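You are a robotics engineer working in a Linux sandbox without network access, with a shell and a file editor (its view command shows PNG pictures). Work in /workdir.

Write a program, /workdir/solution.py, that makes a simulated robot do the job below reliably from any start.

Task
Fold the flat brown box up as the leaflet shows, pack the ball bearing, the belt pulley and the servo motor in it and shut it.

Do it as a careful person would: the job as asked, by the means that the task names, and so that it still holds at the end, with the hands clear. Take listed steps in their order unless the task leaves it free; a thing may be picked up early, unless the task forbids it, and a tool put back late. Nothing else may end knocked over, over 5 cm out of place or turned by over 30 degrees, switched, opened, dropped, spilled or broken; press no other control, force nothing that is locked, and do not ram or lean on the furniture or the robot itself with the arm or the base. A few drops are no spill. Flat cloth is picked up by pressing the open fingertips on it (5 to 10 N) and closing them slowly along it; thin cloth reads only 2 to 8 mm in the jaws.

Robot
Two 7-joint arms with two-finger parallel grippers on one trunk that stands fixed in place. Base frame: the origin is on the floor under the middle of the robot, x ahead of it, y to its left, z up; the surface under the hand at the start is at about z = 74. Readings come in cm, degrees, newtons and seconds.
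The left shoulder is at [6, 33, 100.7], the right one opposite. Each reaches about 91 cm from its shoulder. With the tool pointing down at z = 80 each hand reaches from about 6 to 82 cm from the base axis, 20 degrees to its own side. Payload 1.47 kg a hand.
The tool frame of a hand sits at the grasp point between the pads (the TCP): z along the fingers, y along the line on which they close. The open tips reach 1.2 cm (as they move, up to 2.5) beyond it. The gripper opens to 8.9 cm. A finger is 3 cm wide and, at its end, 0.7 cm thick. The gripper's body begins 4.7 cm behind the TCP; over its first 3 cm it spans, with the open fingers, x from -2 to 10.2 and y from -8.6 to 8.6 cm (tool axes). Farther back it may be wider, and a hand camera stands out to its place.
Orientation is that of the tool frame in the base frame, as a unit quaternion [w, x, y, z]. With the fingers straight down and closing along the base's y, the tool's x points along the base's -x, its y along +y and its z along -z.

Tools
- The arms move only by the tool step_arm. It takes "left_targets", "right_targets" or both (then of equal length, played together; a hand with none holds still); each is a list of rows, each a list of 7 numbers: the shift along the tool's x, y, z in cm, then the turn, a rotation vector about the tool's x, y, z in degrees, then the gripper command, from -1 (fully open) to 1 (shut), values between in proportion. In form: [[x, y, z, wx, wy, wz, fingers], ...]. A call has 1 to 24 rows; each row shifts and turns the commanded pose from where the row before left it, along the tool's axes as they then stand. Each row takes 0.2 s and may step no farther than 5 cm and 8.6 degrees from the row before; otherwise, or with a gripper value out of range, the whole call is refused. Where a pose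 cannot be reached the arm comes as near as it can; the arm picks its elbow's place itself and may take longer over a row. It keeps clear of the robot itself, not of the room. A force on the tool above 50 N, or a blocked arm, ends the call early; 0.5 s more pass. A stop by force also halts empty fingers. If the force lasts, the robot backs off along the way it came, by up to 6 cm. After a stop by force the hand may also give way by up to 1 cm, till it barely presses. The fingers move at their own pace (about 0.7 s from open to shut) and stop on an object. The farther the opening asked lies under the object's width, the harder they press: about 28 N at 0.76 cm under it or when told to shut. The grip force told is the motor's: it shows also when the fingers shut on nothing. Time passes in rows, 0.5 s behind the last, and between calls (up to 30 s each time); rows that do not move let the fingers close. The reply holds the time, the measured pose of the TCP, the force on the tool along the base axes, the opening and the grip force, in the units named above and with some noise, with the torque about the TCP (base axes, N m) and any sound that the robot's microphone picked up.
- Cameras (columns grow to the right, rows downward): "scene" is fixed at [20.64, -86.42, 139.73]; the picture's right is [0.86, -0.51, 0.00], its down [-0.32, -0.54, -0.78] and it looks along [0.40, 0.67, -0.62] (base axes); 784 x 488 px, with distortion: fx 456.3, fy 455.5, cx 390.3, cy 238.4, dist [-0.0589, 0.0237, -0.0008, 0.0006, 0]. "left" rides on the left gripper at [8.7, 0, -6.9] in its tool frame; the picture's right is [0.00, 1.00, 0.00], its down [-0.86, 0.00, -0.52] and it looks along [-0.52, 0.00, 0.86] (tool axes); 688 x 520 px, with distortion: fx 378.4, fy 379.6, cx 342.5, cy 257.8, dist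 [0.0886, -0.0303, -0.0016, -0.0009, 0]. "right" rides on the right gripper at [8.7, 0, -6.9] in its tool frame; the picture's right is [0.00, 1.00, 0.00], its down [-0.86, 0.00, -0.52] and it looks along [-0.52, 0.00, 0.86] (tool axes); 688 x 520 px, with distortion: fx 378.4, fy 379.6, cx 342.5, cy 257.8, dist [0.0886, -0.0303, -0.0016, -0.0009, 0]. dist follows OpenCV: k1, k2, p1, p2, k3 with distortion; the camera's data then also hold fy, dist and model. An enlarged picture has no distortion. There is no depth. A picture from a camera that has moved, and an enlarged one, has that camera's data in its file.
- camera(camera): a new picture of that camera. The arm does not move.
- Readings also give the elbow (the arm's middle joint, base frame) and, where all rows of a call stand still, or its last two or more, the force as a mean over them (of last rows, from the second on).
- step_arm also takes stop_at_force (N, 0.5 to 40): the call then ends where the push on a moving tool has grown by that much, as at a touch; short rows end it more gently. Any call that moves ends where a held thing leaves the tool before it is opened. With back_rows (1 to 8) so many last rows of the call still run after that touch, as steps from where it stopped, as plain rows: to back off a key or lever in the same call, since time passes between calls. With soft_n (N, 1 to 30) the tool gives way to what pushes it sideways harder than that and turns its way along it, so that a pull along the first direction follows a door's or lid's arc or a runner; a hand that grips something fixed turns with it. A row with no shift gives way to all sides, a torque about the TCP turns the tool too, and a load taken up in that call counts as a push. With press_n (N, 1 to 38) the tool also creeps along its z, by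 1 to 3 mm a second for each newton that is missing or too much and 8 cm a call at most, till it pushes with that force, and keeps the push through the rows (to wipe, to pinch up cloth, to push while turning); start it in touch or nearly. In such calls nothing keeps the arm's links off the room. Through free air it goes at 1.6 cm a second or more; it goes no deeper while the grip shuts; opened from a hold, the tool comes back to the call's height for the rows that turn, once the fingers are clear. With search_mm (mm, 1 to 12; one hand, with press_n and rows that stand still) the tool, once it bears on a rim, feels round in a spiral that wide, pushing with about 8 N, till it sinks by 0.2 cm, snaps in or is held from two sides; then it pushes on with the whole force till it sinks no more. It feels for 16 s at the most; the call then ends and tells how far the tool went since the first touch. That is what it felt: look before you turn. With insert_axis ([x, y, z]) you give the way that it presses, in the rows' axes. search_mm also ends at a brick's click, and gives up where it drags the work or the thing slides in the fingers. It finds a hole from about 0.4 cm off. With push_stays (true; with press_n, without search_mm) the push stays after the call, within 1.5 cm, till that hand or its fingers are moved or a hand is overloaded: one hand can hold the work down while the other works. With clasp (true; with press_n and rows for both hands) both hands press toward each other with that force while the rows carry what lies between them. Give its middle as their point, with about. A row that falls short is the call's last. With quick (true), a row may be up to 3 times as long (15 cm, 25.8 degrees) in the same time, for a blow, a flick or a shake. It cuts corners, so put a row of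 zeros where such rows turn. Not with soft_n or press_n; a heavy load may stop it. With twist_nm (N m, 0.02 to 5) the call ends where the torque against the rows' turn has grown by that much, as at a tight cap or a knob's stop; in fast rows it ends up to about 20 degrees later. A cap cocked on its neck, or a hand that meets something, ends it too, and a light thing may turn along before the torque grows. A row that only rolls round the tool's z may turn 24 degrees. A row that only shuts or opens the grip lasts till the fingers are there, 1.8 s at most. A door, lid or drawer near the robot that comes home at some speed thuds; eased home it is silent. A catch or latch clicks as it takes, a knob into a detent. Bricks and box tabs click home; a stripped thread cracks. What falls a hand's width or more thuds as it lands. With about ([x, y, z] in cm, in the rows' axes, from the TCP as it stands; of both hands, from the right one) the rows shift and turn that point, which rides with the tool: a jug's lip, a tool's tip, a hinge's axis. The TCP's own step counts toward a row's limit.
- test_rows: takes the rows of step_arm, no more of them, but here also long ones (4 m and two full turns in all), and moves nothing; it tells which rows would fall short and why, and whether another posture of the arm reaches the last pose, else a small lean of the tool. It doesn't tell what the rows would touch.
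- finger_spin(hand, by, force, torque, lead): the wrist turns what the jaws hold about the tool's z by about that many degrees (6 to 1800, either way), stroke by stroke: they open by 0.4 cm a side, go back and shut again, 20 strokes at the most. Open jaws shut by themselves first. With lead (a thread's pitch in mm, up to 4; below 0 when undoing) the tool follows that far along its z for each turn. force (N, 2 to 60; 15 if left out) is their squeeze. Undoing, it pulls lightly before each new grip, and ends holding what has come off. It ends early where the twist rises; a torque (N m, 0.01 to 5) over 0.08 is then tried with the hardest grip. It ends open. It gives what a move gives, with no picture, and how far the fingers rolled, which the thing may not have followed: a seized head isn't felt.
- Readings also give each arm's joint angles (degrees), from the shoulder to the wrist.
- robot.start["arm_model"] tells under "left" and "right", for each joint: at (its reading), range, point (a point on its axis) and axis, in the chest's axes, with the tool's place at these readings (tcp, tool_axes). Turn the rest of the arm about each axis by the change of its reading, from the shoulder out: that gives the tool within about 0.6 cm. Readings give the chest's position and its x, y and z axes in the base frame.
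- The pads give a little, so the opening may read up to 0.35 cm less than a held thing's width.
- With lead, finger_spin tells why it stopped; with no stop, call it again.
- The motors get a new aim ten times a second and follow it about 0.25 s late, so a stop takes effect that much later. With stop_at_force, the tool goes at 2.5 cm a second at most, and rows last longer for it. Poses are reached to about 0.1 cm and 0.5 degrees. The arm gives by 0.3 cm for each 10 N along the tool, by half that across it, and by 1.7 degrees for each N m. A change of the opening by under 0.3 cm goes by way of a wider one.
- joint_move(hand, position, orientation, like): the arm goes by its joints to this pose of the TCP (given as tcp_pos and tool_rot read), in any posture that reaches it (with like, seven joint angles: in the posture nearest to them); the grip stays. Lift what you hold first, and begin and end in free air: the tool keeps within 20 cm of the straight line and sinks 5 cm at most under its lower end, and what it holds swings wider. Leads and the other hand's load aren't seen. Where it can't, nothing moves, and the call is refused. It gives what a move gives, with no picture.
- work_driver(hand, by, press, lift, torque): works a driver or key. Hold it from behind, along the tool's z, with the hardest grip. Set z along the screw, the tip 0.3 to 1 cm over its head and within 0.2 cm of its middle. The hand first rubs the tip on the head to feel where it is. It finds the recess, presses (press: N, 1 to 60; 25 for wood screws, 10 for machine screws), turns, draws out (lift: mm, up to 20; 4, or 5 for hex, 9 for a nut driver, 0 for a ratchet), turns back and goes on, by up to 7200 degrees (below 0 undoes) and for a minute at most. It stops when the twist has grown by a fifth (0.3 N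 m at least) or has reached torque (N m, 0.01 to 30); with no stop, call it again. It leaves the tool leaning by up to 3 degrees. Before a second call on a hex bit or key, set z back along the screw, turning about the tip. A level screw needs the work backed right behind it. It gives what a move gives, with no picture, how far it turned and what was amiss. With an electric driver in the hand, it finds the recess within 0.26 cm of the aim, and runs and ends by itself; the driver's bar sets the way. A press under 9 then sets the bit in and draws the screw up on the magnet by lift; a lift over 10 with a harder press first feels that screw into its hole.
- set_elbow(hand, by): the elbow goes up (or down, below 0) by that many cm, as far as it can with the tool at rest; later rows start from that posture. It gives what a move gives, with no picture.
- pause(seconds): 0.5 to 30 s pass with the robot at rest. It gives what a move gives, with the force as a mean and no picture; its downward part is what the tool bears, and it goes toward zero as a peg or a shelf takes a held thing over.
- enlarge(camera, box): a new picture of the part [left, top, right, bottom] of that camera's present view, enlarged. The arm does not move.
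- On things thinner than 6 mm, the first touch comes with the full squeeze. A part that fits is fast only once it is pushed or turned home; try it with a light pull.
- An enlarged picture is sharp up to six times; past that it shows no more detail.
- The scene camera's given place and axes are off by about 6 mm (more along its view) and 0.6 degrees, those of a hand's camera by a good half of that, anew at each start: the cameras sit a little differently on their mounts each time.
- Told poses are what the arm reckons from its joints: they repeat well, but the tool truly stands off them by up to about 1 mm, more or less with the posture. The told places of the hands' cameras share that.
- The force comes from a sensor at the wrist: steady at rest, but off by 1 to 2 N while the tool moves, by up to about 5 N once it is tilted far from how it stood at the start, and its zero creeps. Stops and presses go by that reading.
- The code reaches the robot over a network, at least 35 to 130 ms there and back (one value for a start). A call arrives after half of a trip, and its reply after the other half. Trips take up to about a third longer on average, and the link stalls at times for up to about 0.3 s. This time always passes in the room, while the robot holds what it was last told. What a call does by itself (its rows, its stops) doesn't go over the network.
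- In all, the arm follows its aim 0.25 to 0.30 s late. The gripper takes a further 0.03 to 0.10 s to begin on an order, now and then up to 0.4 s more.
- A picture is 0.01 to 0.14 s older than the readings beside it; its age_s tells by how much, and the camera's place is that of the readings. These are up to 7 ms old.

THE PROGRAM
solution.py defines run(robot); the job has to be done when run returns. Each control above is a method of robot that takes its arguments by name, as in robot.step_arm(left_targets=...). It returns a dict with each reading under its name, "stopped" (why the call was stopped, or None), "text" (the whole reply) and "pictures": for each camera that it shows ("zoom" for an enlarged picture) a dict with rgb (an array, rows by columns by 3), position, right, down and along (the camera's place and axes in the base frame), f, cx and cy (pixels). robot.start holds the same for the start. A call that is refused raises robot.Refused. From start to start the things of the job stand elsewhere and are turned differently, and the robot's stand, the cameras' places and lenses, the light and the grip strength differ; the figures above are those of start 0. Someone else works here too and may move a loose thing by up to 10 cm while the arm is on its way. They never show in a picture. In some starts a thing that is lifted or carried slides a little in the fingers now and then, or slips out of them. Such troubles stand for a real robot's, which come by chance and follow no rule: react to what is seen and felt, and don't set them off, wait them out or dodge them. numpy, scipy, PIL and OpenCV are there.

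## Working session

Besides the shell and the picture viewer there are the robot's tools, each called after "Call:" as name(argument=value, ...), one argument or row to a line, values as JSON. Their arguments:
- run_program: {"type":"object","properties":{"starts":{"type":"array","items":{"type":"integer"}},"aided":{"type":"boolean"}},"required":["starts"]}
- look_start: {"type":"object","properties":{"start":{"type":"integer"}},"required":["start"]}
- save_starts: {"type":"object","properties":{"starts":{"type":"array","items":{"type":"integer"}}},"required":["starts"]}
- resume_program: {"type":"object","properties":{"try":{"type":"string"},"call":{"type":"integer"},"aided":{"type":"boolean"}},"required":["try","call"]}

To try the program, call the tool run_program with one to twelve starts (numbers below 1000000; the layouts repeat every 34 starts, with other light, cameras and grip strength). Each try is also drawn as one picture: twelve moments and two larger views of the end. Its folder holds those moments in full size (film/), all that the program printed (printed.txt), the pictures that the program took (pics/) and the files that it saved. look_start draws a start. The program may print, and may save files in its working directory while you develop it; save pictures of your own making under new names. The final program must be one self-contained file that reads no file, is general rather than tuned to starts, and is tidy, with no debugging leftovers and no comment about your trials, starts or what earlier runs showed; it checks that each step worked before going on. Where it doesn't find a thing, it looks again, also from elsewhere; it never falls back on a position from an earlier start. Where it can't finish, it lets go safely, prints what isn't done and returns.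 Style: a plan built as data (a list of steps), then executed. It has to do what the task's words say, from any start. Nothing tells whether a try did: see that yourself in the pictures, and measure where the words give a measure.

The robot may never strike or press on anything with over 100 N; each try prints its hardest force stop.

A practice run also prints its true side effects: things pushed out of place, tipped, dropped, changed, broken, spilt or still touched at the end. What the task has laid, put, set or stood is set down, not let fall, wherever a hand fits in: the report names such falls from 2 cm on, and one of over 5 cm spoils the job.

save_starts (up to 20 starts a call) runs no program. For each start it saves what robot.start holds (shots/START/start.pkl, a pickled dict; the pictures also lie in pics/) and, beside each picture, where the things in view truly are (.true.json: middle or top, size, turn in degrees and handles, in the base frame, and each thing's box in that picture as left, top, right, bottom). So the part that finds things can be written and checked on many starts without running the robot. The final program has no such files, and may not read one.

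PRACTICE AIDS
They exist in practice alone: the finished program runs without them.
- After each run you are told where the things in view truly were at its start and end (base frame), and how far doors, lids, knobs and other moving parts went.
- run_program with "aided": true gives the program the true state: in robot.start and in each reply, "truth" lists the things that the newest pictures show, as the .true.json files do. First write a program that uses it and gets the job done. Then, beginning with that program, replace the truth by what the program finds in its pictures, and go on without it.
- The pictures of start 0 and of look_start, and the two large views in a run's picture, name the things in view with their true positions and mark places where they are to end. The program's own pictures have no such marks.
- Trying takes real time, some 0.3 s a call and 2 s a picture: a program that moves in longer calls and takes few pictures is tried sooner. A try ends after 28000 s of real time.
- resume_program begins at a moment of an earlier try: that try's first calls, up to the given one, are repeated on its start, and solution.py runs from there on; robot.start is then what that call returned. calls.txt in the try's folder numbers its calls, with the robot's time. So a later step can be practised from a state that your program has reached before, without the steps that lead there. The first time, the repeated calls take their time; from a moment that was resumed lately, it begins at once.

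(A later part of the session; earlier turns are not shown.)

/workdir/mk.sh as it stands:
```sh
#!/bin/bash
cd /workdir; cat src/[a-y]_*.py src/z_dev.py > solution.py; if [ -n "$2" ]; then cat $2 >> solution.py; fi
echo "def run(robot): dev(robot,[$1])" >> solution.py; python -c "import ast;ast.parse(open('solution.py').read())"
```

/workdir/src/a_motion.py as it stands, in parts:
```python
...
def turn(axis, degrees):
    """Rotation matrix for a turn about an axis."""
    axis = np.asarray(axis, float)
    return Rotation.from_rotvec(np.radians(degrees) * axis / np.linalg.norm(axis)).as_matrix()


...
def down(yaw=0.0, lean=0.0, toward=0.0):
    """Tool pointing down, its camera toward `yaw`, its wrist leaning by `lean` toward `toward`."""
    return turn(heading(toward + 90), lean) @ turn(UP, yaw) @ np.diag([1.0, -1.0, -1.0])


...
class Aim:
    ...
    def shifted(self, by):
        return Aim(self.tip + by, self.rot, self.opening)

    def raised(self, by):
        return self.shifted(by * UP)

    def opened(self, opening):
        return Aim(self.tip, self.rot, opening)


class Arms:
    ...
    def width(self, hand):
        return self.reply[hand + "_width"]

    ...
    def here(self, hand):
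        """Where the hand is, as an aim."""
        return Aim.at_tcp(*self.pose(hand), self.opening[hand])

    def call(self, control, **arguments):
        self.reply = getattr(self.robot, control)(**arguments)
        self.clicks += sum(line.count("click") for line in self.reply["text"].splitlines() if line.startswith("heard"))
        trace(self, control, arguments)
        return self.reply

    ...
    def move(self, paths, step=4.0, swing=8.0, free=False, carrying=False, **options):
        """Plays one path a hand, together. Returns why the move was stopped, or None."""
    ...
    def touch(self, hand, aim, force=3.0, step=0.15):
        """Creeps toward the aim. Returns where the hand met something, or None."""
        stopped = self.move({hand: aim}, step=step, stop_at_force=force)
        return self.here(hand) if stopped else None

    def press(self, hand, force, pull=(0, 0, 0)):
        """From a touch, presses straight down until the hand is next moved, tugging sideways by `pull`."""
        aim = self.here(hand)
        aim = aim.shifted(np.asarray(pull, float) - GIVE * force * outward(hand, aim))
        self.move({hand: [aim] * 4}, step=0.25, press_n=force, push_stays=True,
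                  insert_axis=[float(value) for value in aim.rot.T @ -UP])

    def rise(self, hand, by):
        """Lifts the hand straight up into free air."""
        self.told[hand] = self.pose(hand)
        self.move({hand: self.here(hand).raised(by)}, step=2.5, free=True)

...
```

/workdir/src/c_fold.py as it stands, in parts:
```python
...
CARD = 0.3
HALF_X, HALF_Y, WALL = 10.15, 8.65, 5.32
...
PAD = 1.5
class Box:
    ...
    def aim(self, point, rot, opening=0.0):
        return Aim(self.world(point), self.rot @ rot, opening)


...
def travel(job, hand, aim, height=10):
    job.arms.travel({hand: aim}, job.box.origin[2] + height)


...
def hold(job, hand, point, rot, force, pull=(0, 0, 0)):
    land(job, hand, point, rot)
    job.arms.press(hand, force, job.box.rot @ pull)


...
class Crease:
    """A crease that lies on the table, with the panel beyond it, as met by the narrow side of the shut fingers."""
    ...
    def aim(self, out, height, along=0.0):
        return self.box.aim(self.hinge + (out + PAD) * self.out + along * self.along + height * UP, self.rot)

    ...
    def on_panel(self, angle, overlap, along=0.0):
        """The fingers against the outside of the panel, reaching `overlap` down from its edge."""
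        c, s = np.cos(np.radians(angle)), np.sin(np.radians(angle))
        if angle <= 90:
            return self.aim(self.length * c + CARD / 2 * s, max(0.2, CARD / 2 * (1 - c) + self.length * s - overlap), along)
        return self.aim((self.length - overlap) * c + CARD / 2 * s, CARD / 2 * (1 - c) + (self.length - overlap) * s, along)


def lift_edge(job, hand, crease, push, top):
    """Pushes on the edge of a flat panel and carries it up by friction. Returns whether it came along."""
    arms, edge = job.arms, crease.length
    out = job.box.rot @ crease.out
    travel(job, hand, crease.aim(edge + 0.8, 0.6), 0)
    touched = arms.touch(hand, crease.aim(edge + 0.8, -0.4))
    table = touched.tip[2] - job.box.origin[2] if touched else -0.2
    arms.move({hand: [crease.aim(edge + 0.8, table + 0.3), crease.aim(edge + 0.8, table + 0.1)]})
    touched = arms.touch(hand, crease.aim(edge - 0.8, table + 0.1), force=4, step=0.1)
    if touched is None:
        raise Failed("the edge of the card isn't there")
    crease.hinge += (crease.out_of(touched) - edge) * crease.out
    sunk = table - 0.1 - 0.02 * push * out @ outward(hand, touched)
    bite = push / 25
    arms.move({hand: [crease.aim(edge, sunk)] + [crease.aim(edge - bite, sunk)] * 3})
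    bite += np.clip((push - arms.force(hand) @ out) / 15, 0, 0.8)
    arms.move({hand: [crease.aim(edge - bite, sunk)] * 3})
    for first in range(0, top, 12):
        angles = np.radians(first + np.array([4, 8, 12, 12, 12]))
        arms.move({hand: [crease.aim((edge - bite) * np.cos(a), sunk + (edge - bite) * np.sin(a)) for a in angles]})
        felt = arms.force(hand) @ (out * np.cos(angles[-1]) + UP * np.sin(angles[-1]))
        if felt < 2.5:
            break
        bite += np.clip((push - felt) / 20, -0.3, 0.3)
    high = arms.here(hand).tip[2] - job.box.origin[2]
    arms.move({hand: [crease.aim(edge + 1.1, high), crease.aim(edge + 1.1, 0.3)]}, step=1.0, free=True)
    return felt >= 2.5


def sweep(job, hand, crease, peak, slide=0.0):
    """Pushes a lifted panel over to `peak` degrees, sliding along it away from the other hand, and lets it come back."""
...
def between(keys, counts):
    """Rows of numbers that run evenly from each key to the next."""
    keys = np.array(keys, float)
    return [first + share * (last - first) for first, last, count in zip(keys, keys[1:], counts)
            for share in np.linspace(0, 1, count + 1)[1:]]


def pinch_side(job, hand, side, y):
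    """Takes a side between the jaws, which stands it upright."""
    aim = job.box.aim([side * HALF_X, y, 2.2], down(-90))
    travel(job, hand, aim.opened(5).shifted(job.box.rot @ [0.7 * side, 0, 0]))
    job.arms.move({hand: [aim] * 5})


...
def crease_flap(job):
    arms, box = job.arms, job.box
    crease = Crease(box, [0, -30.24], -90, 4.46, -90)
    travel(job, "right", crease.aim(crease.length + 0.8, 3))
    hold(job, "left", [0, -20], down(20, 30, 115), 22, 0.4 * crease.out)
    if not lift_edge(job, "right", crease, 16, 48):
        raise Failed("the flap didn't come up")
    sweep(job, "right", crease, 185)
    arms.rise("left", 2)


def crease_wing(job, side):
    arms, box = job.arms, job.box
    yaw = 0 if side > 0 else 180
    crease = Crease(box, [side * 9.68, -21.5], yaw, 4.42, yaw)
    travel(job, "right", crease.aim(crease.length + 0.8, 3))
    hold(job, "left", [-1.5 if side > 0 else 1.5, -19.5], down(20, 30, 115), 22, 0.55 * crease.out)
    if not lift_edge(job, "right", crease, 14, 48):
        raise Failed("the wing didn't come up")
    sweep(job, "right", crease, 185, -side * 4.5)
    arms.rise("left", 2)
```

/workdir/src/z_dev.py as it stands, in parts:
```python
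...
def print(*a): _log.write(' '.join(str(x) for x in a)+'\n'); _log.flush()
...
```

```bash
cd /workdir; ls runs/041_start4 runs/041_start4/film runs/037_start4; ls v dev; cat dev/top.py; cat summ.py; python summ.py | head -40
```

```text
runs/037_start4:
calls.txt
film
film.png
log.txt
printed.txt
solution.py

runs/041_start4:
calls.txt
film
film.png
log.txt
printed.txt
solution.py

runs/041_start4/film:
00_173s.png
01_184s.png
02_196s.png
03_207s.png
04_217s.png
05_230s.png
06_261s.png
07_275s.png
08_292s.png
09_310s.png
10_327s.png
11_336s.png
dev:
e1.py
e2.py
e3.py
e4.py
e5.py
kin.py
lib.py
o2.py
outline.py
top.py
x.py

v:
a.png
ims.pkl
m0.png
m1.png
import pickle,numpy as np,cv2,json
def proj(cam,P):
    d=P-np.array(cam['position']); z=d@np.array(cam['along']); x=d@np.array(cam['right'])/z; y=d@np.array(cam['down'])/z
    k1,k2,p1,p2,k3=cam.get('dist',np.zeros(5)); r=x*x+y*y; f=1+k1*r+k2*r*r+k3*r**3
    u=cam['f']*(x*f+2*p1*x*y+p2*(r+2*x*x))+cam['cx']; v=cam.get('fy',cam['f'])*(y*f+p1*(r+2*y*y)+2*p2*x*y)+cam['cy']
    bad=(z<=1)|(r>1.6); u[bad]=-9; return u,v
def top(cam,x0=25,x1=105,y0=-75,y1=45,s=2.5,z=74):
    X,Y=np.meshgrid(np.arange(x1,x0,-1/s),np.arange(y1,y0,-1/s),indexing='ij')
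    u,v=proj(cam,np.stack([X,Y,0*X+z],-1))
    return cv2.remap(cam['rgb'],u.astype('f4'),v.astype('f4'),cv2.INTER_LINEAR)
if __name__=='__main__':
    T=[]
    for s in range(35):
        d=pickle.load(open(f'shots/{s%34}/start.pkl','rb')); im=top(d['pictures']['scene'])
        for x in (40,60,80,100): cv2.line(im,(0,int((105-x)*2.5)),(6,int((105-x)*2.5)),(255,0,0),2)
        cv2.line(im,(112,190),(112,200),(255,0,0),2)
        cv2.putText(im,str(s),(8,14),0,0.5,(255,0,0),1); T.append(im)
    cv2.imwrite('v/a.png',np.vstack([np.hstack(T[i*5:i*5+5]) for i in range(7)])[:,:,::-1])
import json,pickle,numpy as np,sys
for s in range(34):
    T={}
    for c in ['scene','left','right']:
        for t in json.load(open(f'shots/{s}/pics/000_{c}.true.json'))['things']: T[t['name']]=t
    d=pickle.load(open(f'shots/{s}/start.pkl','rb'))
    b=T['flat brown box']
    o=f"{s:2d} box {b['centre']} {b['size']} {b['yaw']:.0f} |"
    for n in ['ball bearing','belt pulley','servo motor']:
        if n in T: o+=f" {n[:5]} {T[n]['centre'][:2]} {T[n]['size']} {T[n]['yaw']:.0f}"
    print(o)
    print('      L',d['left_tcp_pos'],'R',d['right_tcp_pos'],'cam',d['pictures']['scene']['position'],'chest',d['chest position'], len(T))
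print(sorted(T))
 0 box [58.8, -23.9, 74.1] [20.3, 17.3, 0.3] 151 | ball  [48.9, 8.5] [4.7, 4.7, 1.8] 164 belt  [73.1, -1.6] [4.4, 4.4, 1.9] -105 servo [74.2, 17.6] [5.4, 4.2, 1.9] 165
      L [44.29, 13.4, 102.53] R [43.51, -25.6, 101.71] cam [ 20.64 -86.42 139.73] chest [0.01, -0.0, 100.7] 16
 1 box [55.8, -27.1, 74.1] [20.3, 17.3, 0.3] -176 | ball  [46.9, 18.7] [4.7, 4.7, 1.8] -112 belt  [60.0, 9.9] [4.4, 4.4, 1.9] 75 servo [77.6, 13.3] [5.4, 4.2, 1.9] -85
      L [44.09, 14.02, 106.16] R [55.91, -31.35, 102.74] cam [  4.33  42.64 195.48] chest [0.01, -0.0, 100.69] 16
 2 box [52.3, -8.1, 74.1] [20.3, 17.3, 0.3] 173 | ball  [73.5, 21.7] [4.7, 4.7, 1.8] -151 belt  [72.2, 6.5] [4.4, 4.4, 1.9] 48 servo [64.5, 23.9] [5.4, 4.2, 1.9] 36
      L [54.76, 32.06, 97.87] R [42.58, -18.2, 104.83] cam [ 44.39 -74.08 144.37] chest [-0.01, 0.01, 100.68] 16
 3 box [48.8, 6.3, 74.1] [20.3, 17.3, 0.3] 140 | ball  [71.7, 21.0] [4.7, 4.7, 1.8] -12 belt  [46.1, 30.3] [4.4, 4.4, 1.9] -75 servo [38.4, 26.1] [5.4, 4.2, 1.9] -154
      L [37.62, 26.97, 108.28] R [38.48, -7.22, 106.94] cam [ 11.53  71.69 134.17] chest [0.02, -0.02, 100.72] 16
 4 box [57.1, -11.5, 74.1] [20.3, 17.3, 0.3] 176 | ball  [64.2, 15.6] [4.7, 4.7, 1.8] -74 belt  [65.1, 25.3] [4.4, 4.4, 1.9] 76 servo [56.3, 15.7] [5.4, 4.2, 1.9] 77
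      L [41.24, 21.14, 108.2] R [50.34, -18.81, 97.81] cam [ 40.62 -80.64 138.92] chest [0.0, 0.0, 100.69] 16
 5 box [49.1, -13.9, 74.1] [20.3, 17.3, 0.3] -153 | ball  [47.6, 14.1] [4.7, 4.7, 1.8] 41 belt  [46.4, 21.8] [4.4, 4.4, 1.9] -112 servo [70.3, 11.8] [5.4, 4.2, 1.9] 120
      L [41.1, 21.2, 108.15] R [51.5, -16.57, 97.37] cam [ 36.73  50.11 157.13] chest [-0.01, -0.0, 100.68] 16
 6 box [62.6, -17.9, 74.1] [20.3, 17.3, 0.3] 159 | ball  [53.2, 5.1] [4.7, 4.7, 1.8] -88 belt  [60.4, 23.0] [4.4, 4.4, 1.9] 95 servo [62.7, 12.1] [5.4, 4.2, 1.9] 19
      L [47.11, 22.85, 99.21] R [43.71, -24.13, 106.04] cam [ 34.2  -79.08 145.5 ] chest [-0.01, 0.01, 100.7] 16
 7 box [58.9, -12.3, 74.1] [20.3, 17.3, 0.3] 164 | ball  [52.4, 17.7] [4.7, 4.7, 1.8] -87 belt  [60.1, 30.5] [4.4, 4.4, 1.9] -112 servo [71.1, 21.1] [5.4, 4.2, 1.9] -98
      L [56.56, 31.42, 100.47] R [44.24, -13.61, 102.7] cam [ 43.84 -77.28 146.33] chest [0.0, -0.01, 100.7] 16
 8 box [55.5, -14.2, 74.1] [20.3, 17.3, 0.3] 163 | ball  [65.0, 14.2] [4.7, 4.7, 1.8] 16 belt  [48.0, 23.5] [4.4, 4.4, 1.9] 28 servo [39.5, 6.2] [5.4, 4.2, 1.9] 67
      L [42.09, 19.29, 103.77] R [49.96, -20.84, 98.62] cam [ 41.41 -71.98 154.07] chest [-0.0, -0.01, 100.69] 16
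 9 box [61.6, -28.5, 74.1] [20.3, 17.3, 0.3] 169 | ball  [47.9, 4.5] [4.7, 4.7, 1.8] 59 belt  [74.6, -3.3] [4.4, 4.4, 1.9] 158 servo [45.0, -9.3] [5.4, 4.2, 1.9] 97
      L [45.78, 6.91, 99.03] R [48.2, -41.52, 104.08] cam [ 37.24 -94.54 148.34] chest [0.01, -0.0, 100.7] 16
10 box [48.0, -6.3, 74.1] [20.3, 17.3, 0.3] 165 | ball  [37.7, 19.7] [4.7, 4.7, 1.8] -92 belt  [55.7, 17.9] [4.4, 4.4, 1.9] -55 servo [64.8, 21.0] [5.4, 4.2, 1.9] 146
      L [46.63, 28.42, 102.95] R [44.57, -12.62, 105.37] cam [ 13.01 -73.98 142.42] chest [-0.01, 0.0, 100.7] 16
11 box [61.7, -14.3, 74.1] [20.3, 17.3, 0.3] -168 | ball  [82.3, 14.5] [4.7, 4.7, 1.8] 50 belt  [44.3, 8.3] [4.4, 4.4, 1.9] 77 servo [50.7, 21.5] [5.4, 4.2, 1.9] 159
      L [43.34, 16.18, 99.37] R [43.21, -16.73, 106.07] cam [ 36.36 -89.67 137.13] chest [-0.01, 0.01, 100.7] 16
12 box [61.0, -13.4, 74.1] [20.3, 17.3, 0.3] -150 | ball  [52.6, 11.0] [4.7, 4.7, 1.8] 67 belt  [58.7, 18.4] [4.4, 4.4, 1.9] -75 servo [75.7, 24.2] [5.4, 4.2, 1.9] 61
      L [56.11, 32.31, 101.7] R [42.86, -17.52, 106.86] cam [  -8.27 -102.    153.45] chest [0.01, -0.01, 100.7] 15
13 box [55.6, -9.2, 74.1] [20.3, 17.3, 0.3] -161 | ball  [48.8, 21.5] [4.7, 4.7, 1.8] 22 belt  [64.5, 21.6] [4.4, 4.4, 1.9] 125 servo [55.8, 22.9] [5.4, 4.2, 1.9] 88
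      L [48.65, 22.26, 100.64] R [44.43, -12.97, 102.65] cam [ 15.4  -75.19 192.2 ] chest [0.01, -0.01, 100.7] 16
14 box [61.7, -18.1, 74.1] [20.3, 17.3, 0.3] 176 | ball  [65.8, 26.4] [4.7, 4.7, 1.8] 0 belt  [61.1, 13.3] [4.4, 4.4, 1.9] -143 servo [70.9, 10.0] [5.4, 4.2, 1.9] -163
      L [42.77, 17.43, 104.91] R [43.3, -16.35, 106.61] cam [ 21.51  93.71 215.7 ] chest [-0.0, -0.0, 100.7] 14
15 box [55.0, -31.3, 74.1] [20.3, 17.3, 0.3] -165 | ball  [41.4, 2.2] [4.7, 4.7, 1.8] 178 belt  [56.1, 2.6] [4.4, 4.4, 1.9] -135 servo [50.6, -4.6] [5.4, 4.2, 1.9] 169
      L [45.62, 8.07, 99.71] R [38.47, -36.42, 108.18] cam [  21.5  -104.93  138.06] chest [-0.0, 0.02, 100.71] 16
16 box [56.2, -25.4, 74.1] [20.3, 17.3, 0.3] -169 | ball  [64.5, 20.1] [4.7, 4.7, 1.8] -42 belt  [77.2, 25.0] [4.4, 4.4, 1.9] -141 servo [74.0, -4.9] [5.4, 4.2, 1.9] -159
      L [48.56, 10.23, 103.65] R [44.38, -22.09, 108.24] cam [  12.38 -118.49  156.87] chest [0.01, 0.0, 100.69] 16
17 box [56.3, -11.8, 74.1] [20.3, 17.3, 0.3] -174 | ball  [56.7, 18.3] [4.7, 4.7, 1.8] -42 belt  [76.6, -3.2] [4.4, 4.4, 1.9] 84 servo [72.4, 9.5] [5.4, 4.2, 1.9] 149
      L [36.71, 13.7, 107.96] R [40.58, -22.27, 106.12] cam [ 46.14 -85.47 135.12] chest [0.02, 0.01, 100.7] 16
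18 box [52.5, -12.3, 74.1] [20.3, 17.3, 0.3] 175 | ball  [53.0, 31.9] [4.7, 4.7, 1.8] 129 belt  [67.0, 19.0] [4.4, 4.4, 1.9] 168 servo [44.2, 19.6] [5.4, 4.2, 1.9] 142
      L [39.77, 23.72, 104.89] R [37.88, -10.12, 107.81] cam [ 14.32 -68.43 147.62] chest [0.02, 0.01, 100.7] 16
19 box [55.6, -11.2, 74.1] [20.3, 17.3, 0.3] 170 | ball  [45.3, 16.9] [4.7, 4.7, 1.8] 165 belt  [69.3, 19.2] [4.4, 4.4, 1.9] 72 servo [38.4, 2.7] [5.4, 4.2, 1.9] 171
      L [42.77, 17.66, 102.87] R [36.32, -14.65, 108.04] cam [ 24.49 -79.57 144.13] chest [0.01, -0.01, 100.7] 15Exception ignored on flushing sys.stdout:
BrokenPipeError: [Errno 32] Broken pipe
```

View /workdir/start0/pics/000_scene.png

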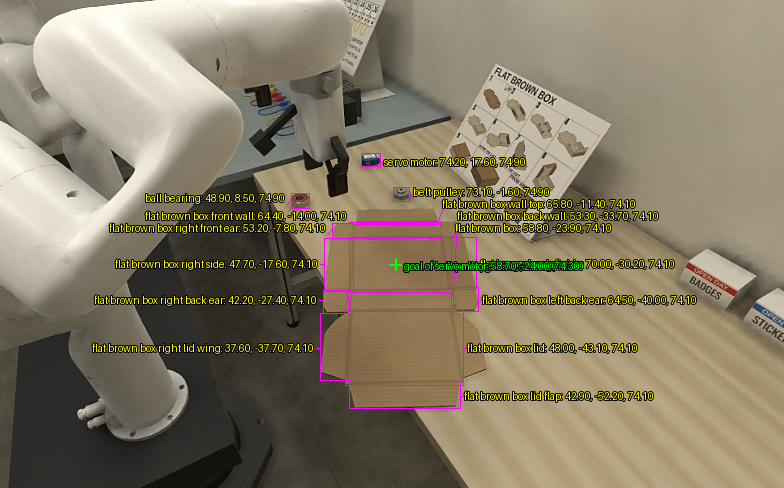

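```bash
cd /workdir; sed -n 88,100p runs/041_start4/calls.txt | cut -c1-150; cat > dev/x.py <<'E'
def low(job):
    arms, box = job.arms, job.box
    def at(x, y, z, opening, lean, yaw):
        rot = down(yaw, lean, yaw + 90)
        return box.aim([x, y + PAD * np.sin(np.radians(yaw)), z] - rot[:, 1] * opening / 2, rot, opening)
    keys=[(-5.5, 4.8, 3.3, 4.4, 20, 0), (-5.5, 5.3, 1.7, 3.8, 12, 0), (-5.5, 5.7, 0.5, 3.3, 0, 0)]
    path=[at(*r) for r in between(keys,[3,3])]
    arms.move({"left":path[:3]}); arms.move({"left":path[3:]})
    def astride(lean, opening=0.0, height=0.7,y=8.2):
        return box.aim([-5.5, y, height], down(0, lean, 90), opening)
    arms.move({"left": [astride(0,2.5,0.6,7.7)]*2+[astride(0,1.5,0.6,8.0)]*2+[astride(0)]*4})
    for i in range(3):
        if arms.width("left")<1.3: break
        arms.move({"left": [astride(l,0,0.7+l/30) for l in (3,6,9,12,12)]})
        arms.move({"left": [astride(l) for l in (8,4,0,-4,-4)]})
        arms.move({"left": [astride(0)]*2})
    arms.move({"left": [astride(0, 3)] * 3 + [astride(0, 3, 7.5)] + [astride(0, 0, 7.5)] * 2}, free=True)
    arms.touch("left", astride(0, 0, 4.5), force=6)
    print('clicks',arms.clicks)
    arms.rise("left", 5)
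    travel(job, "left", box.aim([-12, 30, 14], down(0)))
E
python - <<'E'
import re
s=open('/workdir/src/c_fold.py').read()
s=s.replace('''    sweep(job, "right", crease, 185)
    arms.rise("left", 2)''','''    sweep(job, "right", crease, 185)
    arms.rise("left", 6)''').replace('''    sweep(job, "right", crease, 185, -side * 4.5)
    arms.rise("left", 2)''','''    sweep(job, "right", crease, 185, -side * 4.5)
    arms.rise("left", 6)
    travel(job, "left", box.aim([0, 8, 14], down(0)))''')
open('/workdir/src/c_fold.py','w').write(s)
E
./mk.sh "(low,),(relocate,),(slide_box,[0,11,0]),(relocate,),(crease_flap,),(relocate,),(crease_wing,1),(relocate,),(crease_wing,-1)" dev/x.py
```

```text
88 228.0 s step_arm
89 229.8 s step_arm
90 231.6 s step_arm
91 232.7 s step_arm
92 234.2 s step_arm
93 235.2 s step_arm
94 237.4 s step_arm
95 239.1 s step_arm
96 241.9 s step_arm
97 245.5 s step_arm
98 246.5 s step_arm
99 248.7 s step_arm
100 251.6 s step_arm
```

Call:
resume_program(
  try="041_start4",
  call=91,
  aided=true,
)

```text
start 4: the program ran to its end; ended at 366 s after 62 calls; force stops 0; side effects: spares box lid is still touched; picture: runs/042_start4/film.png
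truly, at the start (base frame, cm): flat brown box middle [57.1, -11.5, 74.1], turned 176.0 degrees; ball bearing middle [64.2, 15.6, 74.9], turned -74.0 degrees; flat brown box inside top [57.1, -11.7, 74.3], turned 176.0 degrees; belt pulley middle [65.1, 25.3, 74.9], turned 76.0 degrees; servo motor middle [56.3, 15.7, 74.9], turned 77.0 degrees; flat brown box back wall middle [56.2, -22.8, 74.1], turned to -0.0 degrees (shut 90.0, open 0.0); flat brown box right back ear middle [43.5, -21.7, 74.1], turned to 0.0 degrees (shut 90.0, open 0.0); flat brown box right side middle [44.3, -10.5, 74.1], turned to 0.0 degrees (shut 90.0, open 0.0); flat brown box lid middle [55.4, -33.6, 74.1], turned to 0.0 degrees (shut 90.0, open 0.0); flat brown box right lid wing middle [43.6, -33.0, 74.1], turned to 0.0 degrees (shut 90.0, open 0.0); flat brown box left back ear middle [69.0, -23.7, 74.1], turned to 0.0 degrees (shut 90.0, open 0.0); flat brown box front wall middle [57.9, -0.2, 74.1], turned to -0.0 degrees (shut 90.0, open 0.0); flat brown box right front ear middle [45.2, 0.7, 74.1], turned to -0.0 degrees (shut 90.0, open 0.0); flat brown box left side middle [69.9, -12.5, 74.1], turned to 0.0 degrees (shut 90.0, open 0.0); flat brown box wall top middle [58.2, 2.8, 74.1], turned to -0.0 degrees (shut 90.0, open 0.0); flat brown box left lid wing middle [67.1, -34.8, 74.1], turned to 0.0 degrees (shut 90.0, open 0.0)
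truly, at the end (base frame, cm): flat brown box middle [53.1, -4.8, 74.2], turned 178.0 degrees; ball bearing middle [64.2, 15.6, 74.9], turned -74.0 degrees; flat brown box inside top [53.1, -5.0, 74.3], turned 178.0 degrees; belt pulley middle [65.1, 25.3, 74.9], turned 76.0 degrees; servo motor middle [56.3, 15.7, 74.9], turned 77.0 degrees; flat brown box lid middle [52.4, -26.9, 74.1], turned to 0.1 degrees (shut 90.0, open 0.0); flat brown box right lid wing middle [40.7, -26.9, 74.2], turned to 0.3 degrees (shut 90.0, open 0.0); flat brown box back wall middle [52.8, -16.1, 74.1], turned to -0.1 degrees (shut 90.0, open 0.0); flat brown box left lid wing middle [62.1, -27.5, 76.2], turned to 90.2 degrees (shut 90.0, open 0.0); flat brown box left back ear middle [60.1, -13.9, 76.8], turned to 79.2 degrees (shut 90.0, open 0.0); flat brown box lid flap middle [52.2, -35.0, 76.4], turned to 90.7 degrees (shut 90.0, open 0.0); flat brown box right back ear middle [45.5, -13.5, 76.9], turned to 79.2 degrees (shut 90.0, open 0.0); flat brown box left side middle [63.2, -5.1, 76.8], turned to 89.6 degrees (shut 90.0, open 0.0); flat brown box right side middle [42.9, -4.5, 76.8], turned to 88.7 degrees (shut 90.0, open 0.0); flat brown box inner wall middle [53.3, 3.2, 77.0], turned to 98.3 degrees (shut 90.0, open 0.0); flat brown box wall top middle [53.3, 3.5, 79.5], turned to 80.8 degrees (shut 90.0, open 0.0)
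truly, parts that move: flat brown box back wall turns from 90 (shut) to 0 (open) degrees: -0 at the start, -1.8 to 0.1 on the way, -0.1 at the end; flat brown box right back ear turns from 90 (shut) to 0 (open) degrees: 0 at the start, 0 to 79.7 on the way, 79.2 at the end; flat brown box right side turns from 90 (shut) to 0 (open) degrees: 0 at the start, 0 to 90.2 on the way, 88.7 at the end; flat brown box lid turns from 90 (shut) to 0 (open) degrees: 0 at the start, -0.6 to 0.2 on the way, 0.1 at the end; flat brown box right lid wing turns from 90 (shut) to 0 (open) degrees: 0 at the start, 0 to 0.3 on the way, 0.3 at the end; flat brown box left back ear turns from 90 (shut) to 0 (open) degrees: 0 at the start, 0 to 79.4 on the way, 79.2 at the end; flat brown box front wall turns from 90 (shut) to 0 (open) degrees: -0 at the start, -0 to 90.5 on the way, 89.5 at the end; flat brown box right front ear turns from 90 (shut) to 0 (open) degrees: -0 at the start, -0 to 94.6 on the way, 89.6 at the end
```

```bash
cd /workdir; ./lg
```

```text
/workdir/runs/042_start4/
Sf=90 Sn=90 Efn=91 Ebf=79 Ebn=79 FW=90 WT=98 IW=21
== low t= 232.7
  1 mv L[-5.55 7.17 1.23]F[0.4 -1.6 4.1] w3.84/2N Efn=90 IW=44
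  2 mv L[-5.55 7.41 0.54]F[-0.5 1.2 7.5] w3.40/2N box[-0.1 0.1 0.1]-1/0 IW=58
  3 mv L[-5.53 8.11 0.64]F[0.5 -0.9 5.6] w2.08/23N box[-0.1 0.2 0.1]-1/0 Sn=89 FW=89 WT=81 IW=86
  4 mv L[-5.53 8.46 0.62]F[3.5 -4.3 -0.1] w1.40/28N R[10.03 -1.95 2.54]F[-3.9 1.6 6.4] w0.29/25N box[-0.1 0.2 0.5]-1/2 Sn=88 FW=90 WT=70 IW=108 BW=-2 LID=-1
  5 mv L[-5.58 8.36 0.50]F[-1.9 4.7 6.1] w1.12/28N box[0.0 -0.2 0.1]0/0 WT=75 IW=105 BW=0 LID=0
  6 mv L[-5.57 8.35 0.49]F[0.6 0.7 3.9] w0.92/24N R[10.07 -2.21 2.20]F[0.3 -3.0 2.0] w0.32/25N Sn=89
  7 mv L[-5.69 8.31 7.14] box[-0.1 0.2 0.2]-1/0 WT=78 IW=102 BW=-1
  8 touch L[-5.58 8.20 5.69] WT=81 IW=98 BW=0 !heard: click, click
clicks 2
== relocate t= 252.5
== slide_box [0, 11, 0] t= 252.5
 11 mv R[10.24 9.01 2.30] w0.29/25N box[0.1 11.2 0.3]0/0 
 12 mv R[10.16 8.97 10.28] w3.00 box[0.1 11.2 0.1]0/0 
== relocate t= 257.4
== crease_flap t= 257.4
 15 touch L[0.08 -20.00 0.61]F[-1.5 -0.5 0.4] 
 16 press L[0.07 -19.98 0.44]F[-2.1 4.7 19.4] 
 17 mv L[0.07 -19.99 0.43]F[-3.0 6.2 22.7] R[-0.01 -36.97 0.62] 
 21 mv R[0.02 -36.25 -0.01]F[-0.9 -8.7 3.6] 
 22 mv R[0.01 -36.25 -0.00]F[-1.4 -14.9 4.9] 
 23 mv R[0.03 -36.21 0.53]F[0.5 -15.5 -0.3] FL=7
 24 mv R[0.04 -36.08 1.18]F[1.6 -17.9 0.1] FL=15
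 25 mv R[0.02 -35.77 1.93]F[-0.7 -18.4 3.8] FL=26
 26 mv R[0.01 -35.36 2.68]F[-2.5 -18.1 7.8] FL=36
 27 mv R[-0.03 -37.31 0.24] FL=14
 28 mv R[0.18 -28.47 0.67]F[-3.3 -0.9 12.3] FL=172
 29 mv R[0.07 -34.10 9.70] FL=91
== relocate t= 297.1
== crease_wing 1 t= 297.1
 33 touch L[-1.53 -19.53 0.58]F[-1.7 -0.7 1.0] 
 34 press L[-1.51 -19.53 0.43]F[-7.5 1.6 19.5] 
 35 mv L[-1.51 -19.53 0.43]F[-8.2 3.2 22.4] R[16.41 -21.58 0.62] 
 38 touch R[15.51 -21.54 0.17]F[1.5 -0.7 0.4] Wf=1
 39 mv R[15.50 -21.50 0.02]F[8.3 -0.5 3.1] Wf=0
 40 mv R[15.45 -21.58 0.02]F[15.5 -0.4 0.8] 
 41 mv R[15.36 -21.60 0.67]F[15.8 -0.9 -0.5] box[-0.1 -0.0 0.2]-1/0 Wf=8
 42 mv R[15.18 -21.58 1.43]F[15.5 -0.8 -0.2] Wf=18
 43 mv R[14.86 -21.61 2.22]F[14.8 -1.0 2.5] box[-0.1 -0.0 0.1]-1/0 Wf=30
 44 mv R[14.36 -21.60 3.00]F[13.3 -1.2 5.3] box[-0.1 -0.0 0.2]-1/0 Wf=41
 45 mv R[16.61 -21.42 0.23] Wf=17
 46 mv R[7.94 -25.94 0.66]F[-3.4 0.1 11.5] Wf=172
 47 mv R[13.31 -26.02 9.75] Wf=90
 48 mv L[-1.50 -19.09 4.34] box[-0.0 0.2 0.2]-1/0 
== relocate t= 339.4
== crease_wing -1 t= 339.4
 54 press L[1.42 -19.43 0.46]F[4.5 -2.0 20.6] 
 59 mv R[-16.17 -21.52 -0.03]F[-10.3 0.6 5.9] 
 60 mv R[-16.17 -21.52 -0.03]F[-14.9 -0.3 8.9] 
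FAILED the wing didn't come up
END Sf=90 Sn=89 Efn=90 Ebf=79 Ebn=79 FW=90 WT=81 IW=98 Wf=90 FL=91
```

```bash
cd /workdir; tail -18 runs/042_start4/log.txt
```

```text
 49 mv L[0.11 8.10 14.06] 
== relocate t= 339.4
== crease_wing -1 t= 339.4
 50 mv R[-13.99 -21.95 9.90] box[0.0 0.0 0.2]0/0 
 51 mv R[-16.48 -21.58 2.91] 
 52 mv L[1.53 -19.44 1.20] 
 53 touch L[1.53 -19.49 0.61] box[0.0 -0.1 0.1]0/0 
 54 press L[1.42 -19.43 0.46]F[4.5 -2.0 20.6] box[-0.1 -0.0 0.2]0/0 
 55 mv R[-16.43 -21.47 0.62] 
 56 touch R[-16.35 -21.45 -0.43] 
 57 mv R[-16.37 -21.45 -0.15] 
 58 touch R[-16.17 -21.51 -0.22] 
 59 mv R[-16.17 -21.52 -0.03]F[-10.3 0.6 5.9] 
 60 mv R[-16.17 -21.52 -0.03]F[-14.9 -0.3 8.9] 
 61 mv R[-15.30 -21.45 0.78] 
 62 mv R[-17.32 -21.48 0.37] 
FAILED the wing didn't come up
END Sf=90 Sn=89 Efn=90 Ebf=79 Ebn=79 FW=90 WT=81 IW=98 Wf=90 FL=91
```

View /workdir/runs/042_start4/film.png

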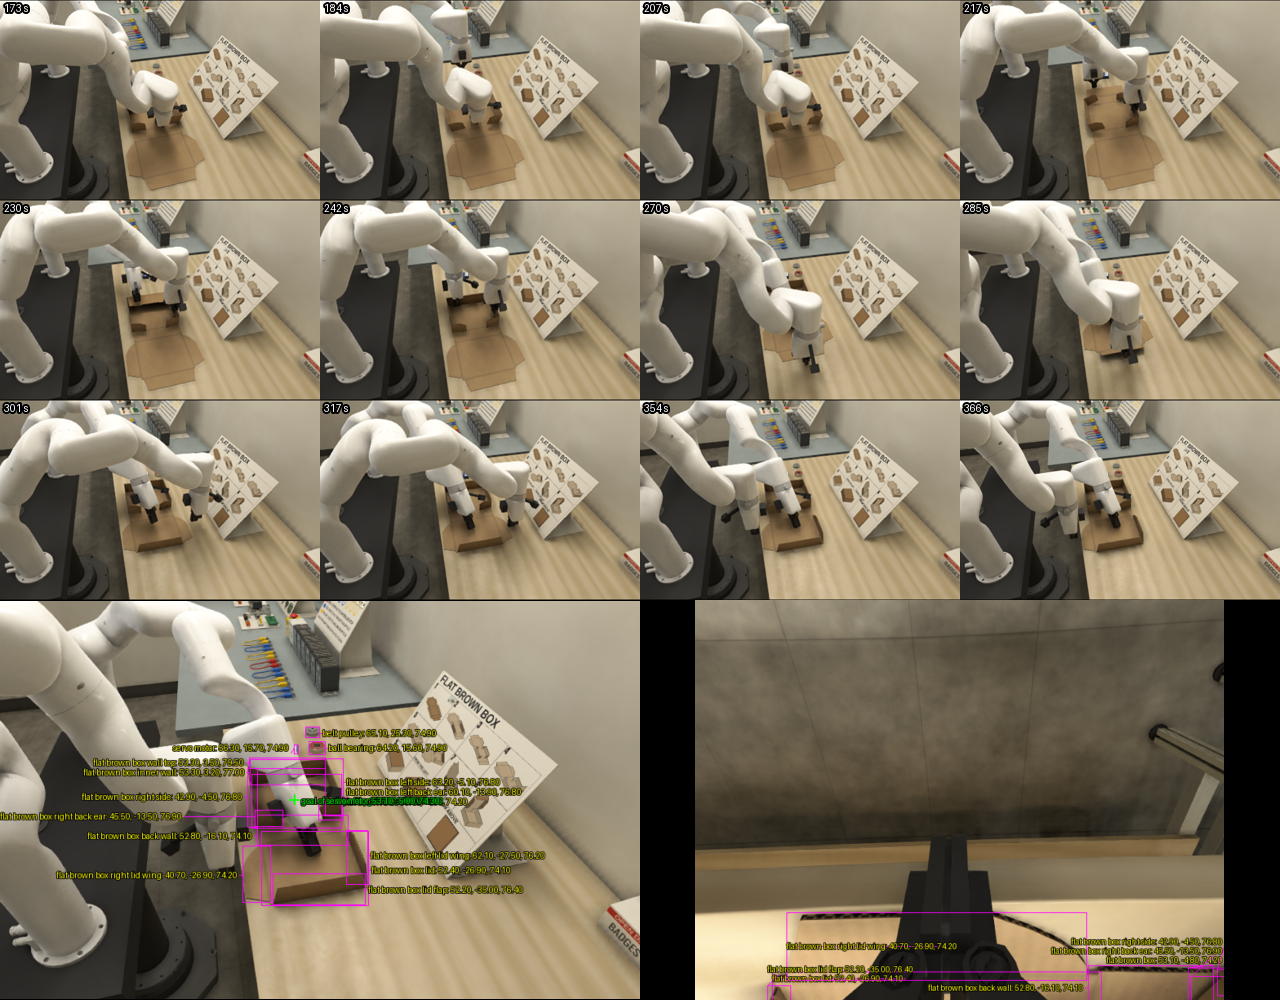

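```bash
cd /workdir; python - <<'E'
s=open('/workdir/src/c_fold.py').read()
s=s.replace("if touched else -0.2","if touched else 0.05")
s+='''

def raise_back(job):
    """Swings the lid up by a wing until the back wall stands against the ears."""
    arms, box = job.arms, job.box
    foot = np.array([9.68, -HALF_Y, CARD / 2])

    def at(angle, opening=0.0, height=2.3):
        swung = turn([1, 0, 0], -angle)
        return box.aim(foot + swung @ [0, -15.0 - 0.003 * angle, height], down(-90, 40 - 0.9 * angle, -90), opening)

    hold(job, "left", [-3, 3], down(20, 25, 110), 12)
    travel(job, "right", at(0, 4))
    arms.move({"right": [at(0)] * 4})
    for a in (0,30,60):
        arms.move({"right": [at(angle) for angle in np.linspace(a, a+30, 7)]})
    arms.move({"right": [at(angle) for angle in np.linspace(90, 45, 9)] + [at(45, 3)] * 3 + [at(45, 3).raised(9)]}, free=True)
    arms.rise("left", 10)
    travel(job, "left", box.aim([0, 20, 14], down(0)))
'''
open('/workdir/src/c_fold.py','w').write(s)
E
./mk.sh "(crease_wing,-1),(relocate,),(raise_back,)"
```

```text
(no output)
```

Call:
resume_program(
  try="042_start4",
  call=140,
  aided=true,
)

```text
start 4: the program ran to its end; ended at 414 s after 32 calls; force stops 0; side effects: none; picture: runs/043_start4/film.png
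truly, at the start (base frame, cm): flat brown box middle [57.1, -11.5, 74.1], turned 176.0 degrees; ball bearing middle [64.2, 15.6, 74.9], turned -74.0 degrees; flat brown box inside top [57.1, -11.7, 74.3], turned 176.0 degrees; belt pulley middle [65.1, 25.3, 74.9], turned 76.0 degrees; servo motor middle [56.3, 15.7, 74.9], turned 77.0 degrees; flat brown box back wall middle [56.2, -22.8, 74.1], turned to -0.0 degrees (shut 90.0, open 0.0); flat brown box right back ear middle [43.5, -21.7, 74.1], turned to 0.0 degrees (shut 90.0, open 0.0); flat brown box right side middle [44.3, -10.5, 74.1], turned to 0.0 degrees (shut 90.0, open 0.0); flat brown box lid middle [55.4, -33.6, 74.1], turned to 0.0 degrees (shut 90.0, open 0.0); flat brown box right lid wing middle [43.6, -33.0, 74.1], turned to 0.0 degrees (shut 90.0, open 0.0); flat brown box left back ear middle [69.0, -23.7, 74.1], turned to 0.0 degrees (shut 90.0, open 0.0); flat brown box front wall middle [57.9, -0.2, 74.1], turned to -0.0 degrees (shut 90.0, open 0.0); flat brown box right front ear middle [45.2, 0.7, 74.1], turned to -0.0 degrees (shut 90.0, open 0.0); flat brown box left side middle [69.9, -12.5, 74.1], turned to 0.0 degrees (shut 90.0, open 0.0); flat brown box wall top middle [58.2, 2.8, 74.1], turned to -0.0 degrees (shut 90.0, open 0.0); flat brown box left lid wing middle [67.1, -34.8, 74.1], turned to 0.0 degrees (shut 90.0, open 0.0)
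truly, at the end (base frame, cm): flat brown box middle [52.2, -4.8, 74.1], turned 178.0 degrees; ball bearing middle [64.2, 15.6, 74.9], turned -74.0 degrees; flat brown box inside top [52.2, -4.9, 74.3], turned 178.0 degrees; belt pulley middle [65.1, 25.3, 74.9], turned 76.0 degrees; servo motor middle [56.3, 15.7, 74.9], turned 77.0 degrees; flat brown box wall top middle [52.4, 3.6, 79.5], turned to 81.8 degrees (shut 90.0, open 0.0); flat brown box front wall middle [52.5, 3.9, 76.8], turned to 89.5 degrees (shut 90.0, open 0.0); flat brown box inner wall middle [52.4, 3.2, 76.9], turned to 97.3 degrees (shut 90.0, open 0.0); flat brown box left lid wing middle [61.2, -25.9, 79.9], turned to 89.5 degrees (shut 90.0, open 0.0); flat brown box left front ear middle [59.7, 3.3, 76.9], turned to 89.6 degrees (shut 90.0, open 0.0); flat brown box right front ear middle [45.2, 3.8, 76.9], turned to 89.6 degrees (shut 90.0, open 0.0); flat brown box lid flap middle [51.2, -32.6, 83.2], turned to 90.0 degrees (shut 90.0, open 0.0); flat brown box lid middle [51.5, -26.1, 77.9], turned to 20.8 degrees (shut 90.0, open 0.0); flat brown box left back ear middle [59.2, -13.9, 76.9], turned to 79.4 degrees (shut 90.0, open 0.0); flat brown box back wall middle [51.8, -16.1, 74.3], turned to 3.6 degrees (shut 90.0, open 0.0); flat brown box left side middle [62.4, -5.1, 76.8], turned to 88.9 degrees (shut 90.0, open 0.0)
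truly, parts that move: flat brown box back wall turns from 90 (shut) to 0 (open) degrees: -0 at the start, -1.8 to 25 on the way, 3.6 at the end; flat brown box right back ear turns from 90 (shut) to 0 (open) degrees: 0 at the start, 0 to 81.2 on the way, 79.7 at the end; flat brown box right side turns from 90 (shut) to 0 (open) degrees: 0 at the start, 0 to 90.2 on the way, 88.8 at the end; flat brown box lid turns from 90 (shut) to 0 (open) degrees: 0 at the start, -0.6 to 67.2 on the way, 20.8 at the end; flat brown box right lid wing turns from 90 (shut) to 0 (open) degrees: 0 at the start, 0 to 172 on the way, 90.2 at the end; flat brown box left back ear turns from 90 (shut) to 0 (open) degrees: 0 at the start, 0 to 81.4 on the way, 79.4 at the end; flat brown box front wall turns from 90 (shut) to 0 (open) degrees: -0 at the start, -0 to 90.5 on the way, 89.5 at the end; flat brown box right front ear turns from 90 (shut) to 0 (open) degrees: -0 at the start, -0 to 91.4 on the way, 89.6 at the end
```

```bash
cd /workdir; ./lg
```

```text
/workdir/runs/043_start4/
Sf=90 Sn=89 Eff=90 Efn=90 Ebf=79 Ebn=79 FW=90 WT=81 IW=98 Wf=90 FL=91
== crease_wing -1 t= 339.4
  4 touch L[1.58 -19.52 0.60]F[-1.0 -0.6 1.4] 
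  5 press L[1.47 -19.45 0.47]F[5.2 -2.8 20.5] 
 10 mv R[-15.65 -21.51 0.11]F[-8.6 1.4 3.2] 
 11 mv R[-15.64 -21.51 0.12]F[-15.2 0.8 7.5] 
 12 mv R[-15.59 -21.52 0.49]F[-13.6 1.9 -0.2] Wn=4
 13 mv R[-15.48 -21.54 1.13]F[-14.3 0.5 -0.9] box[-0.1 -0.0 0.2]1/0 Wn=13
 14 mv R[-15.19 -21.56 1.70]F[-16.4 1.1 0.9] Wn=20
 15 mv L[1.71 -19.38 0.45]F[7.8 -3.6 21.0] R[-14.70 -21.59 2.42]F[-20.0 -0.9 6.5] box[-0.1 0.1 0.2]1/0 Wn=31
 16 mv R[-16.78 -21.44 0.30] box[-0.1 0.1 0.1]1/0 Wn=10
 17 mv R[-7.88 -25.93 0.64]F[-7.1 1.5 14.8] box[-0.1 0.1 0.2]1/0 Wn=172
 18 mv R[-13.49 -26.01 9.73] Wn=90
 19 mv L[0.51 -19.04 3.87]F[-1.6 -0.5 -0.3] box[-0.8 0.4 0.2]0/0 
== relocate t= 384.5
== raise_back t= 384.5
 21 mv L[-2.88 2.98 2.03]F[-3.5 0.3 14.9] WT=82
 22 touch L[-2.89 3.03 2.01]F[-1.2 0.1 1.7] 
 23 press L[-2.92 3.17 1.98]F[1.4 -2.3 11.1] box[0.1 -0.1 0.3]0/1 BW=-2
 24 mv R[1.86 -24.58 10.07] w4.00 box[0.0 -0.1 0.3]0/1 
 25 mv R[9.60 -23.65 2.49] w4.00 box[0.0 0.0 0.3]0/1 BW=-1
 26 mv R[9.68 -23.62 2.40] w0.29/25N box[0.0 -0.1 0.3]0/1 
 27 mv L[-3.00 3.57 1.95]F[-2.9 5.1 12.3] R[9.81 -21.06 9.77]F[2.0 -6.5 -0.3] w0.32/25N box[0.0 0.0 0.9]0/5 Efn=91 BW=15 LID=7
 28 mv L[-3.06 3.75 1.99]F[-2.9 7.5 11.3] R[9.83 -15.01 14.40]F[3.4 -7.4 0.1] w0.32/25N box[-0.0 0.1 1.2]1/7 Sf=89 Ebf=80 Ebn=80 BW=21 LID=36
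 29 mv L[-2.99 3.91 2.04]F[-4.0 11.0 13.1] R[10.09 -7.10 15.65]F[6.6 -9.0 0.8] w0.32/25N box[0.2 0.4 2.1]2/12 Ebf=81 Ebn=81 BW=25 LID=67 Wf=88 FL=90
 30 mv L[-3.05 3.14 2.07]F[-0.0 -2.1 10.7] R[9.61 -17.77 21.43] w3.00 box[-0.2 -0.3 1.2]0/7 Efn=90 Ebf=80 Ebn=80 IW=97 BW=6 LID=26 Wf=90
 31 mv L[-3.30 3.47 11.31] box[-0.2 -0.4 0.1]0/0 Ebf=79 BW=4 LID=21
END Sf=89 Sn=89 Eff=90 Efn=90 Ebf=79 Ebn=80 FW=90 WT=82 IW=97 BW=4 LID=21 Wf=90 Wn=90 FL=90
```

```bash
cd /workdir; python - <<'E'
s=open('/workdir/src/c_fold.py').read()
s=s.replace('''    hold(job, "left", [-3, 3], down(20, 25, 110), 12)
    travel(job, "right", at(0, 4))''','''    pinch_side(job, "left", -1, 1.5, down(90, 15, 90))
    travel(job, "right", at(0, 4))''')
s=s.replace('''    arms.rise("left", 10)
    travel(job, "left", box.aim([0, 20, 14], down(0)))
''','''    let_go(job, "left")
    travel(job, "left", box.aim([0, 20, 14], down(0)))
''')
s=s.replace('''def pinch_side(job, hand, side, y):
    """Takes a side between the jaws, which stands it upright."""
    aim = job.box.aim([side * HALF_X, y, 2.2], down(-90))
    travel(job, hand, aim.opened(5).shifted(job.box.rot @ [0.7 * side, 0, 0]))
    job.arms.move({hand: [aim] * 5})
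''','''def pinch_side(job, hand, side, y, rot=down(-90)):
    """Takes a side between the jaws, which stands it upright."""
    aim = job.box.aim([side * HALF_X, y, 2.2], rot)
    travel(job, hand, aim.opened(5).shifted(job.box.rot @ [0.7 * side, 0, 0]))
    job.arms.move({hand: [aim] * 5})


def let_go(job, hand):
    aim = job.arms.here(hand).opened(3)
    job.arms.move({hand: [aim] * 3 + [aim.raised(8)]}, free=True)
''')
s+='''

def shut_lid(job):
    arms, box = job.arms, job.box
    stop = box.aim([0, 8.9, 5.7], down(90, 20, 90))
    travel(job, "left", stop.raised(1.0))
    arms.touch("left", stop.raised(-0.6))
    arms.press("left", 8)

    def at(back, lid, reach, lean):
        wall, panel = turn([1, 0, 0], -back), turn([1, 0, 0], -back - lid)
        point = [0, -HALF_Y, CARD / 2] + wall @ [0, -5.31, 0] + panel @ [0, -reach, -CARD / 2]
        rot = down(-90, lean, -90)
        return box.aim(point + PAD * rot[:, 0], rot)

    edge = Crease(box, [0, -HALF_Y], -90, 21.7, -90)
    travel(job, "right", edge.on_panel(35, 1.5).shifted(box.rot @ [0, -2, 0]), 22)
    path = [edge.on_panel(a, 1.5) for a in np.linspace(35, 90, 12)]
    arms.move({"right": path[:6]})
    arms.move({"right": path[6:]})
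    for a in range(0, 90, 10):
        arms.move({"right": [at(90, lid, np.interp(lid, [0, 40, 70], [15, 13, 10]), np.interp(lid, [0, 30], [0, 25])) for lid in (a + 3, a + 6, a + 10, a + 10)]})
    arms.move({"right": [at(90, 90, 10, 25).raised(-0.3)] * 3})
    arms.rise("left", 8)
    arms.rise("right", 1.5)
    arms.rise("right", 1.5)
    arms.rise("right", 8)
    arms.call("pause", seconds=3)
'''
open('/workdir/src/c_fold.py','w').write(s)
E
./mk.sh "(raise_back,),(relocate,),(shut_lid,)"
```

```text
(no output)
```

Call:
resume_program(
  try="043_start4",
  call=160,
  aided=true,
)

```text
start 4: the program ran to its end; ended at 453 s after 32 calls; force stops 0; side effects: spares box lid is still touched; picture: runs/044_start4/film.png
truly, at the start (base frame, cm): flat brown box middle [57.1, -11.5, 74.1], turned 176.0 degrees; ball bearing middle [64.2, 15.6, 74.9], turned -74.0 degrees; flat brown box inside top [57.1, -11.7, 74.3], turned 176.0 degrees; belt pulley middle [65.1, 25.3, 74.9], turned 76.0 degrees; servo motor middle [56.3, 15.7, 74.9], turned 77.0 degrees; flat brown box back wall middle [56.2, -22.8, 74.1], turned to -0.0 degrees (shut 90.0, open 0.0); flat brown box right back ear middle [43.5, -21.7, 74.1], turned to 0.0 degrees (shut 90.0, open 0.0); flat brown box right side middle [44.3, -10.5, 74.1], turned to 0.0 degrees (shut 90.0, open 0.0); flat brown box lid middle [55.4, -33.6, 74.1], turned to 0.0 degrees (shut 90.0, open 0.0); flat brown box right lid wing middle [43.6, -33.0, 74.1], turned to 0.0 degrees (shut 90.0, open 0.0); flat brown box left back ear middle [69.0, -23.7, 74.1], turned to 0.0 degrees (shut 90.0, open 0.0); flat brown box front wall middle [57.9, -0.2, 74.1], turned to -0.0 degrees (shut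 90.0, open 0.0); flat brown box right front ear middle [45.2, 0.7, 74.1], turned to -0.0 degrees (shut 90.0, open 0.0); flat brown box left side middle [69.9, -12.5, 74.1], turned to 0.0 degrees (shut 90.0, open 0.0); flat brown box wall top middle [58.2, 2.8, 74.1], turned to -0.0 degrees (shut 90.0, open 0.0); flat brown box left lid wing middle [67.1, -34.8, 74.1], turned to 0.0 degrees (shut 90.0, open 0.0)
truly, at the end (base frame, cm): belt pulley middle [65.1, 25.3, 74.9], turned 76.0 degrees; flat brown box lid flap middle [52.2, -0.7, 89.2], turned to 91.1 degrees (shut 90.0, open 0.0); flat brown box lid middle [52.0, -8.0, 85.1], turned to 56.9 degrees (shut 90.0, open 0.0); flat brown box left lid wing middle [61.8, -6.7, 83.8], turned to 88.2 degrees (shut 90.0, open 0.0); flat brown box right lid wing middle [42.3, -6.0, 83.8], turned to 90.0 degrees (shut 90.0, open 0.0); flat brown box back wall middle [51.8, -13.3, 76.8], turned to 78.6 degrees (shut 90.0, open 0.0); flat brown box right side middle [41.9, -3.8, 76.8], turned to 89.6 degrees (shut 90.0, open 0.0); box leaflet middle [88.2, -16.7, 87.3], turned -91.0 degrees
truly, parts that move: flat brown box back wall turns from 90 (shut) to 0 (open) degrees: -0 at the start, -0.1 to 90.5 on the way, 78.6 at the end; flat brown box right back ear turns from 90 (shut) to 0 (open) degrees: 0 at the start, 0 to 91 on the way, 88.9 at the end; flat brown box right side turns from 90 (shut) to 0 (open) degrees: 0 at the start, 0 to 90.8 on the way, 89.6 at the end; flat brown box lid turns from 90 (shut) to 0 (open) degrees: 0 at the start, 0 to 92.2 on the way, 56.9 at the end; flat brown box right lid wing turns from 90 (shut) to 0 (open) degrees: 0 at the start, 0 to 172 on the way, 90 at the end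; flat brown box left back ear turns from 90 (shut) to 0 (open) degrees: 0 at the start, 0 to 90.1 on the way, 88.9 at the end; flat brown box front wall turns from 90 (shut) to 0 (open) degrees: -0 at the start, -0 to -0 on the way, -0 at the end; flat brown box right front ear turns from 90 (shut) to 0 (open) degrees: -0 at the start, -0 to 90 on the way, 89.6 at the end
```

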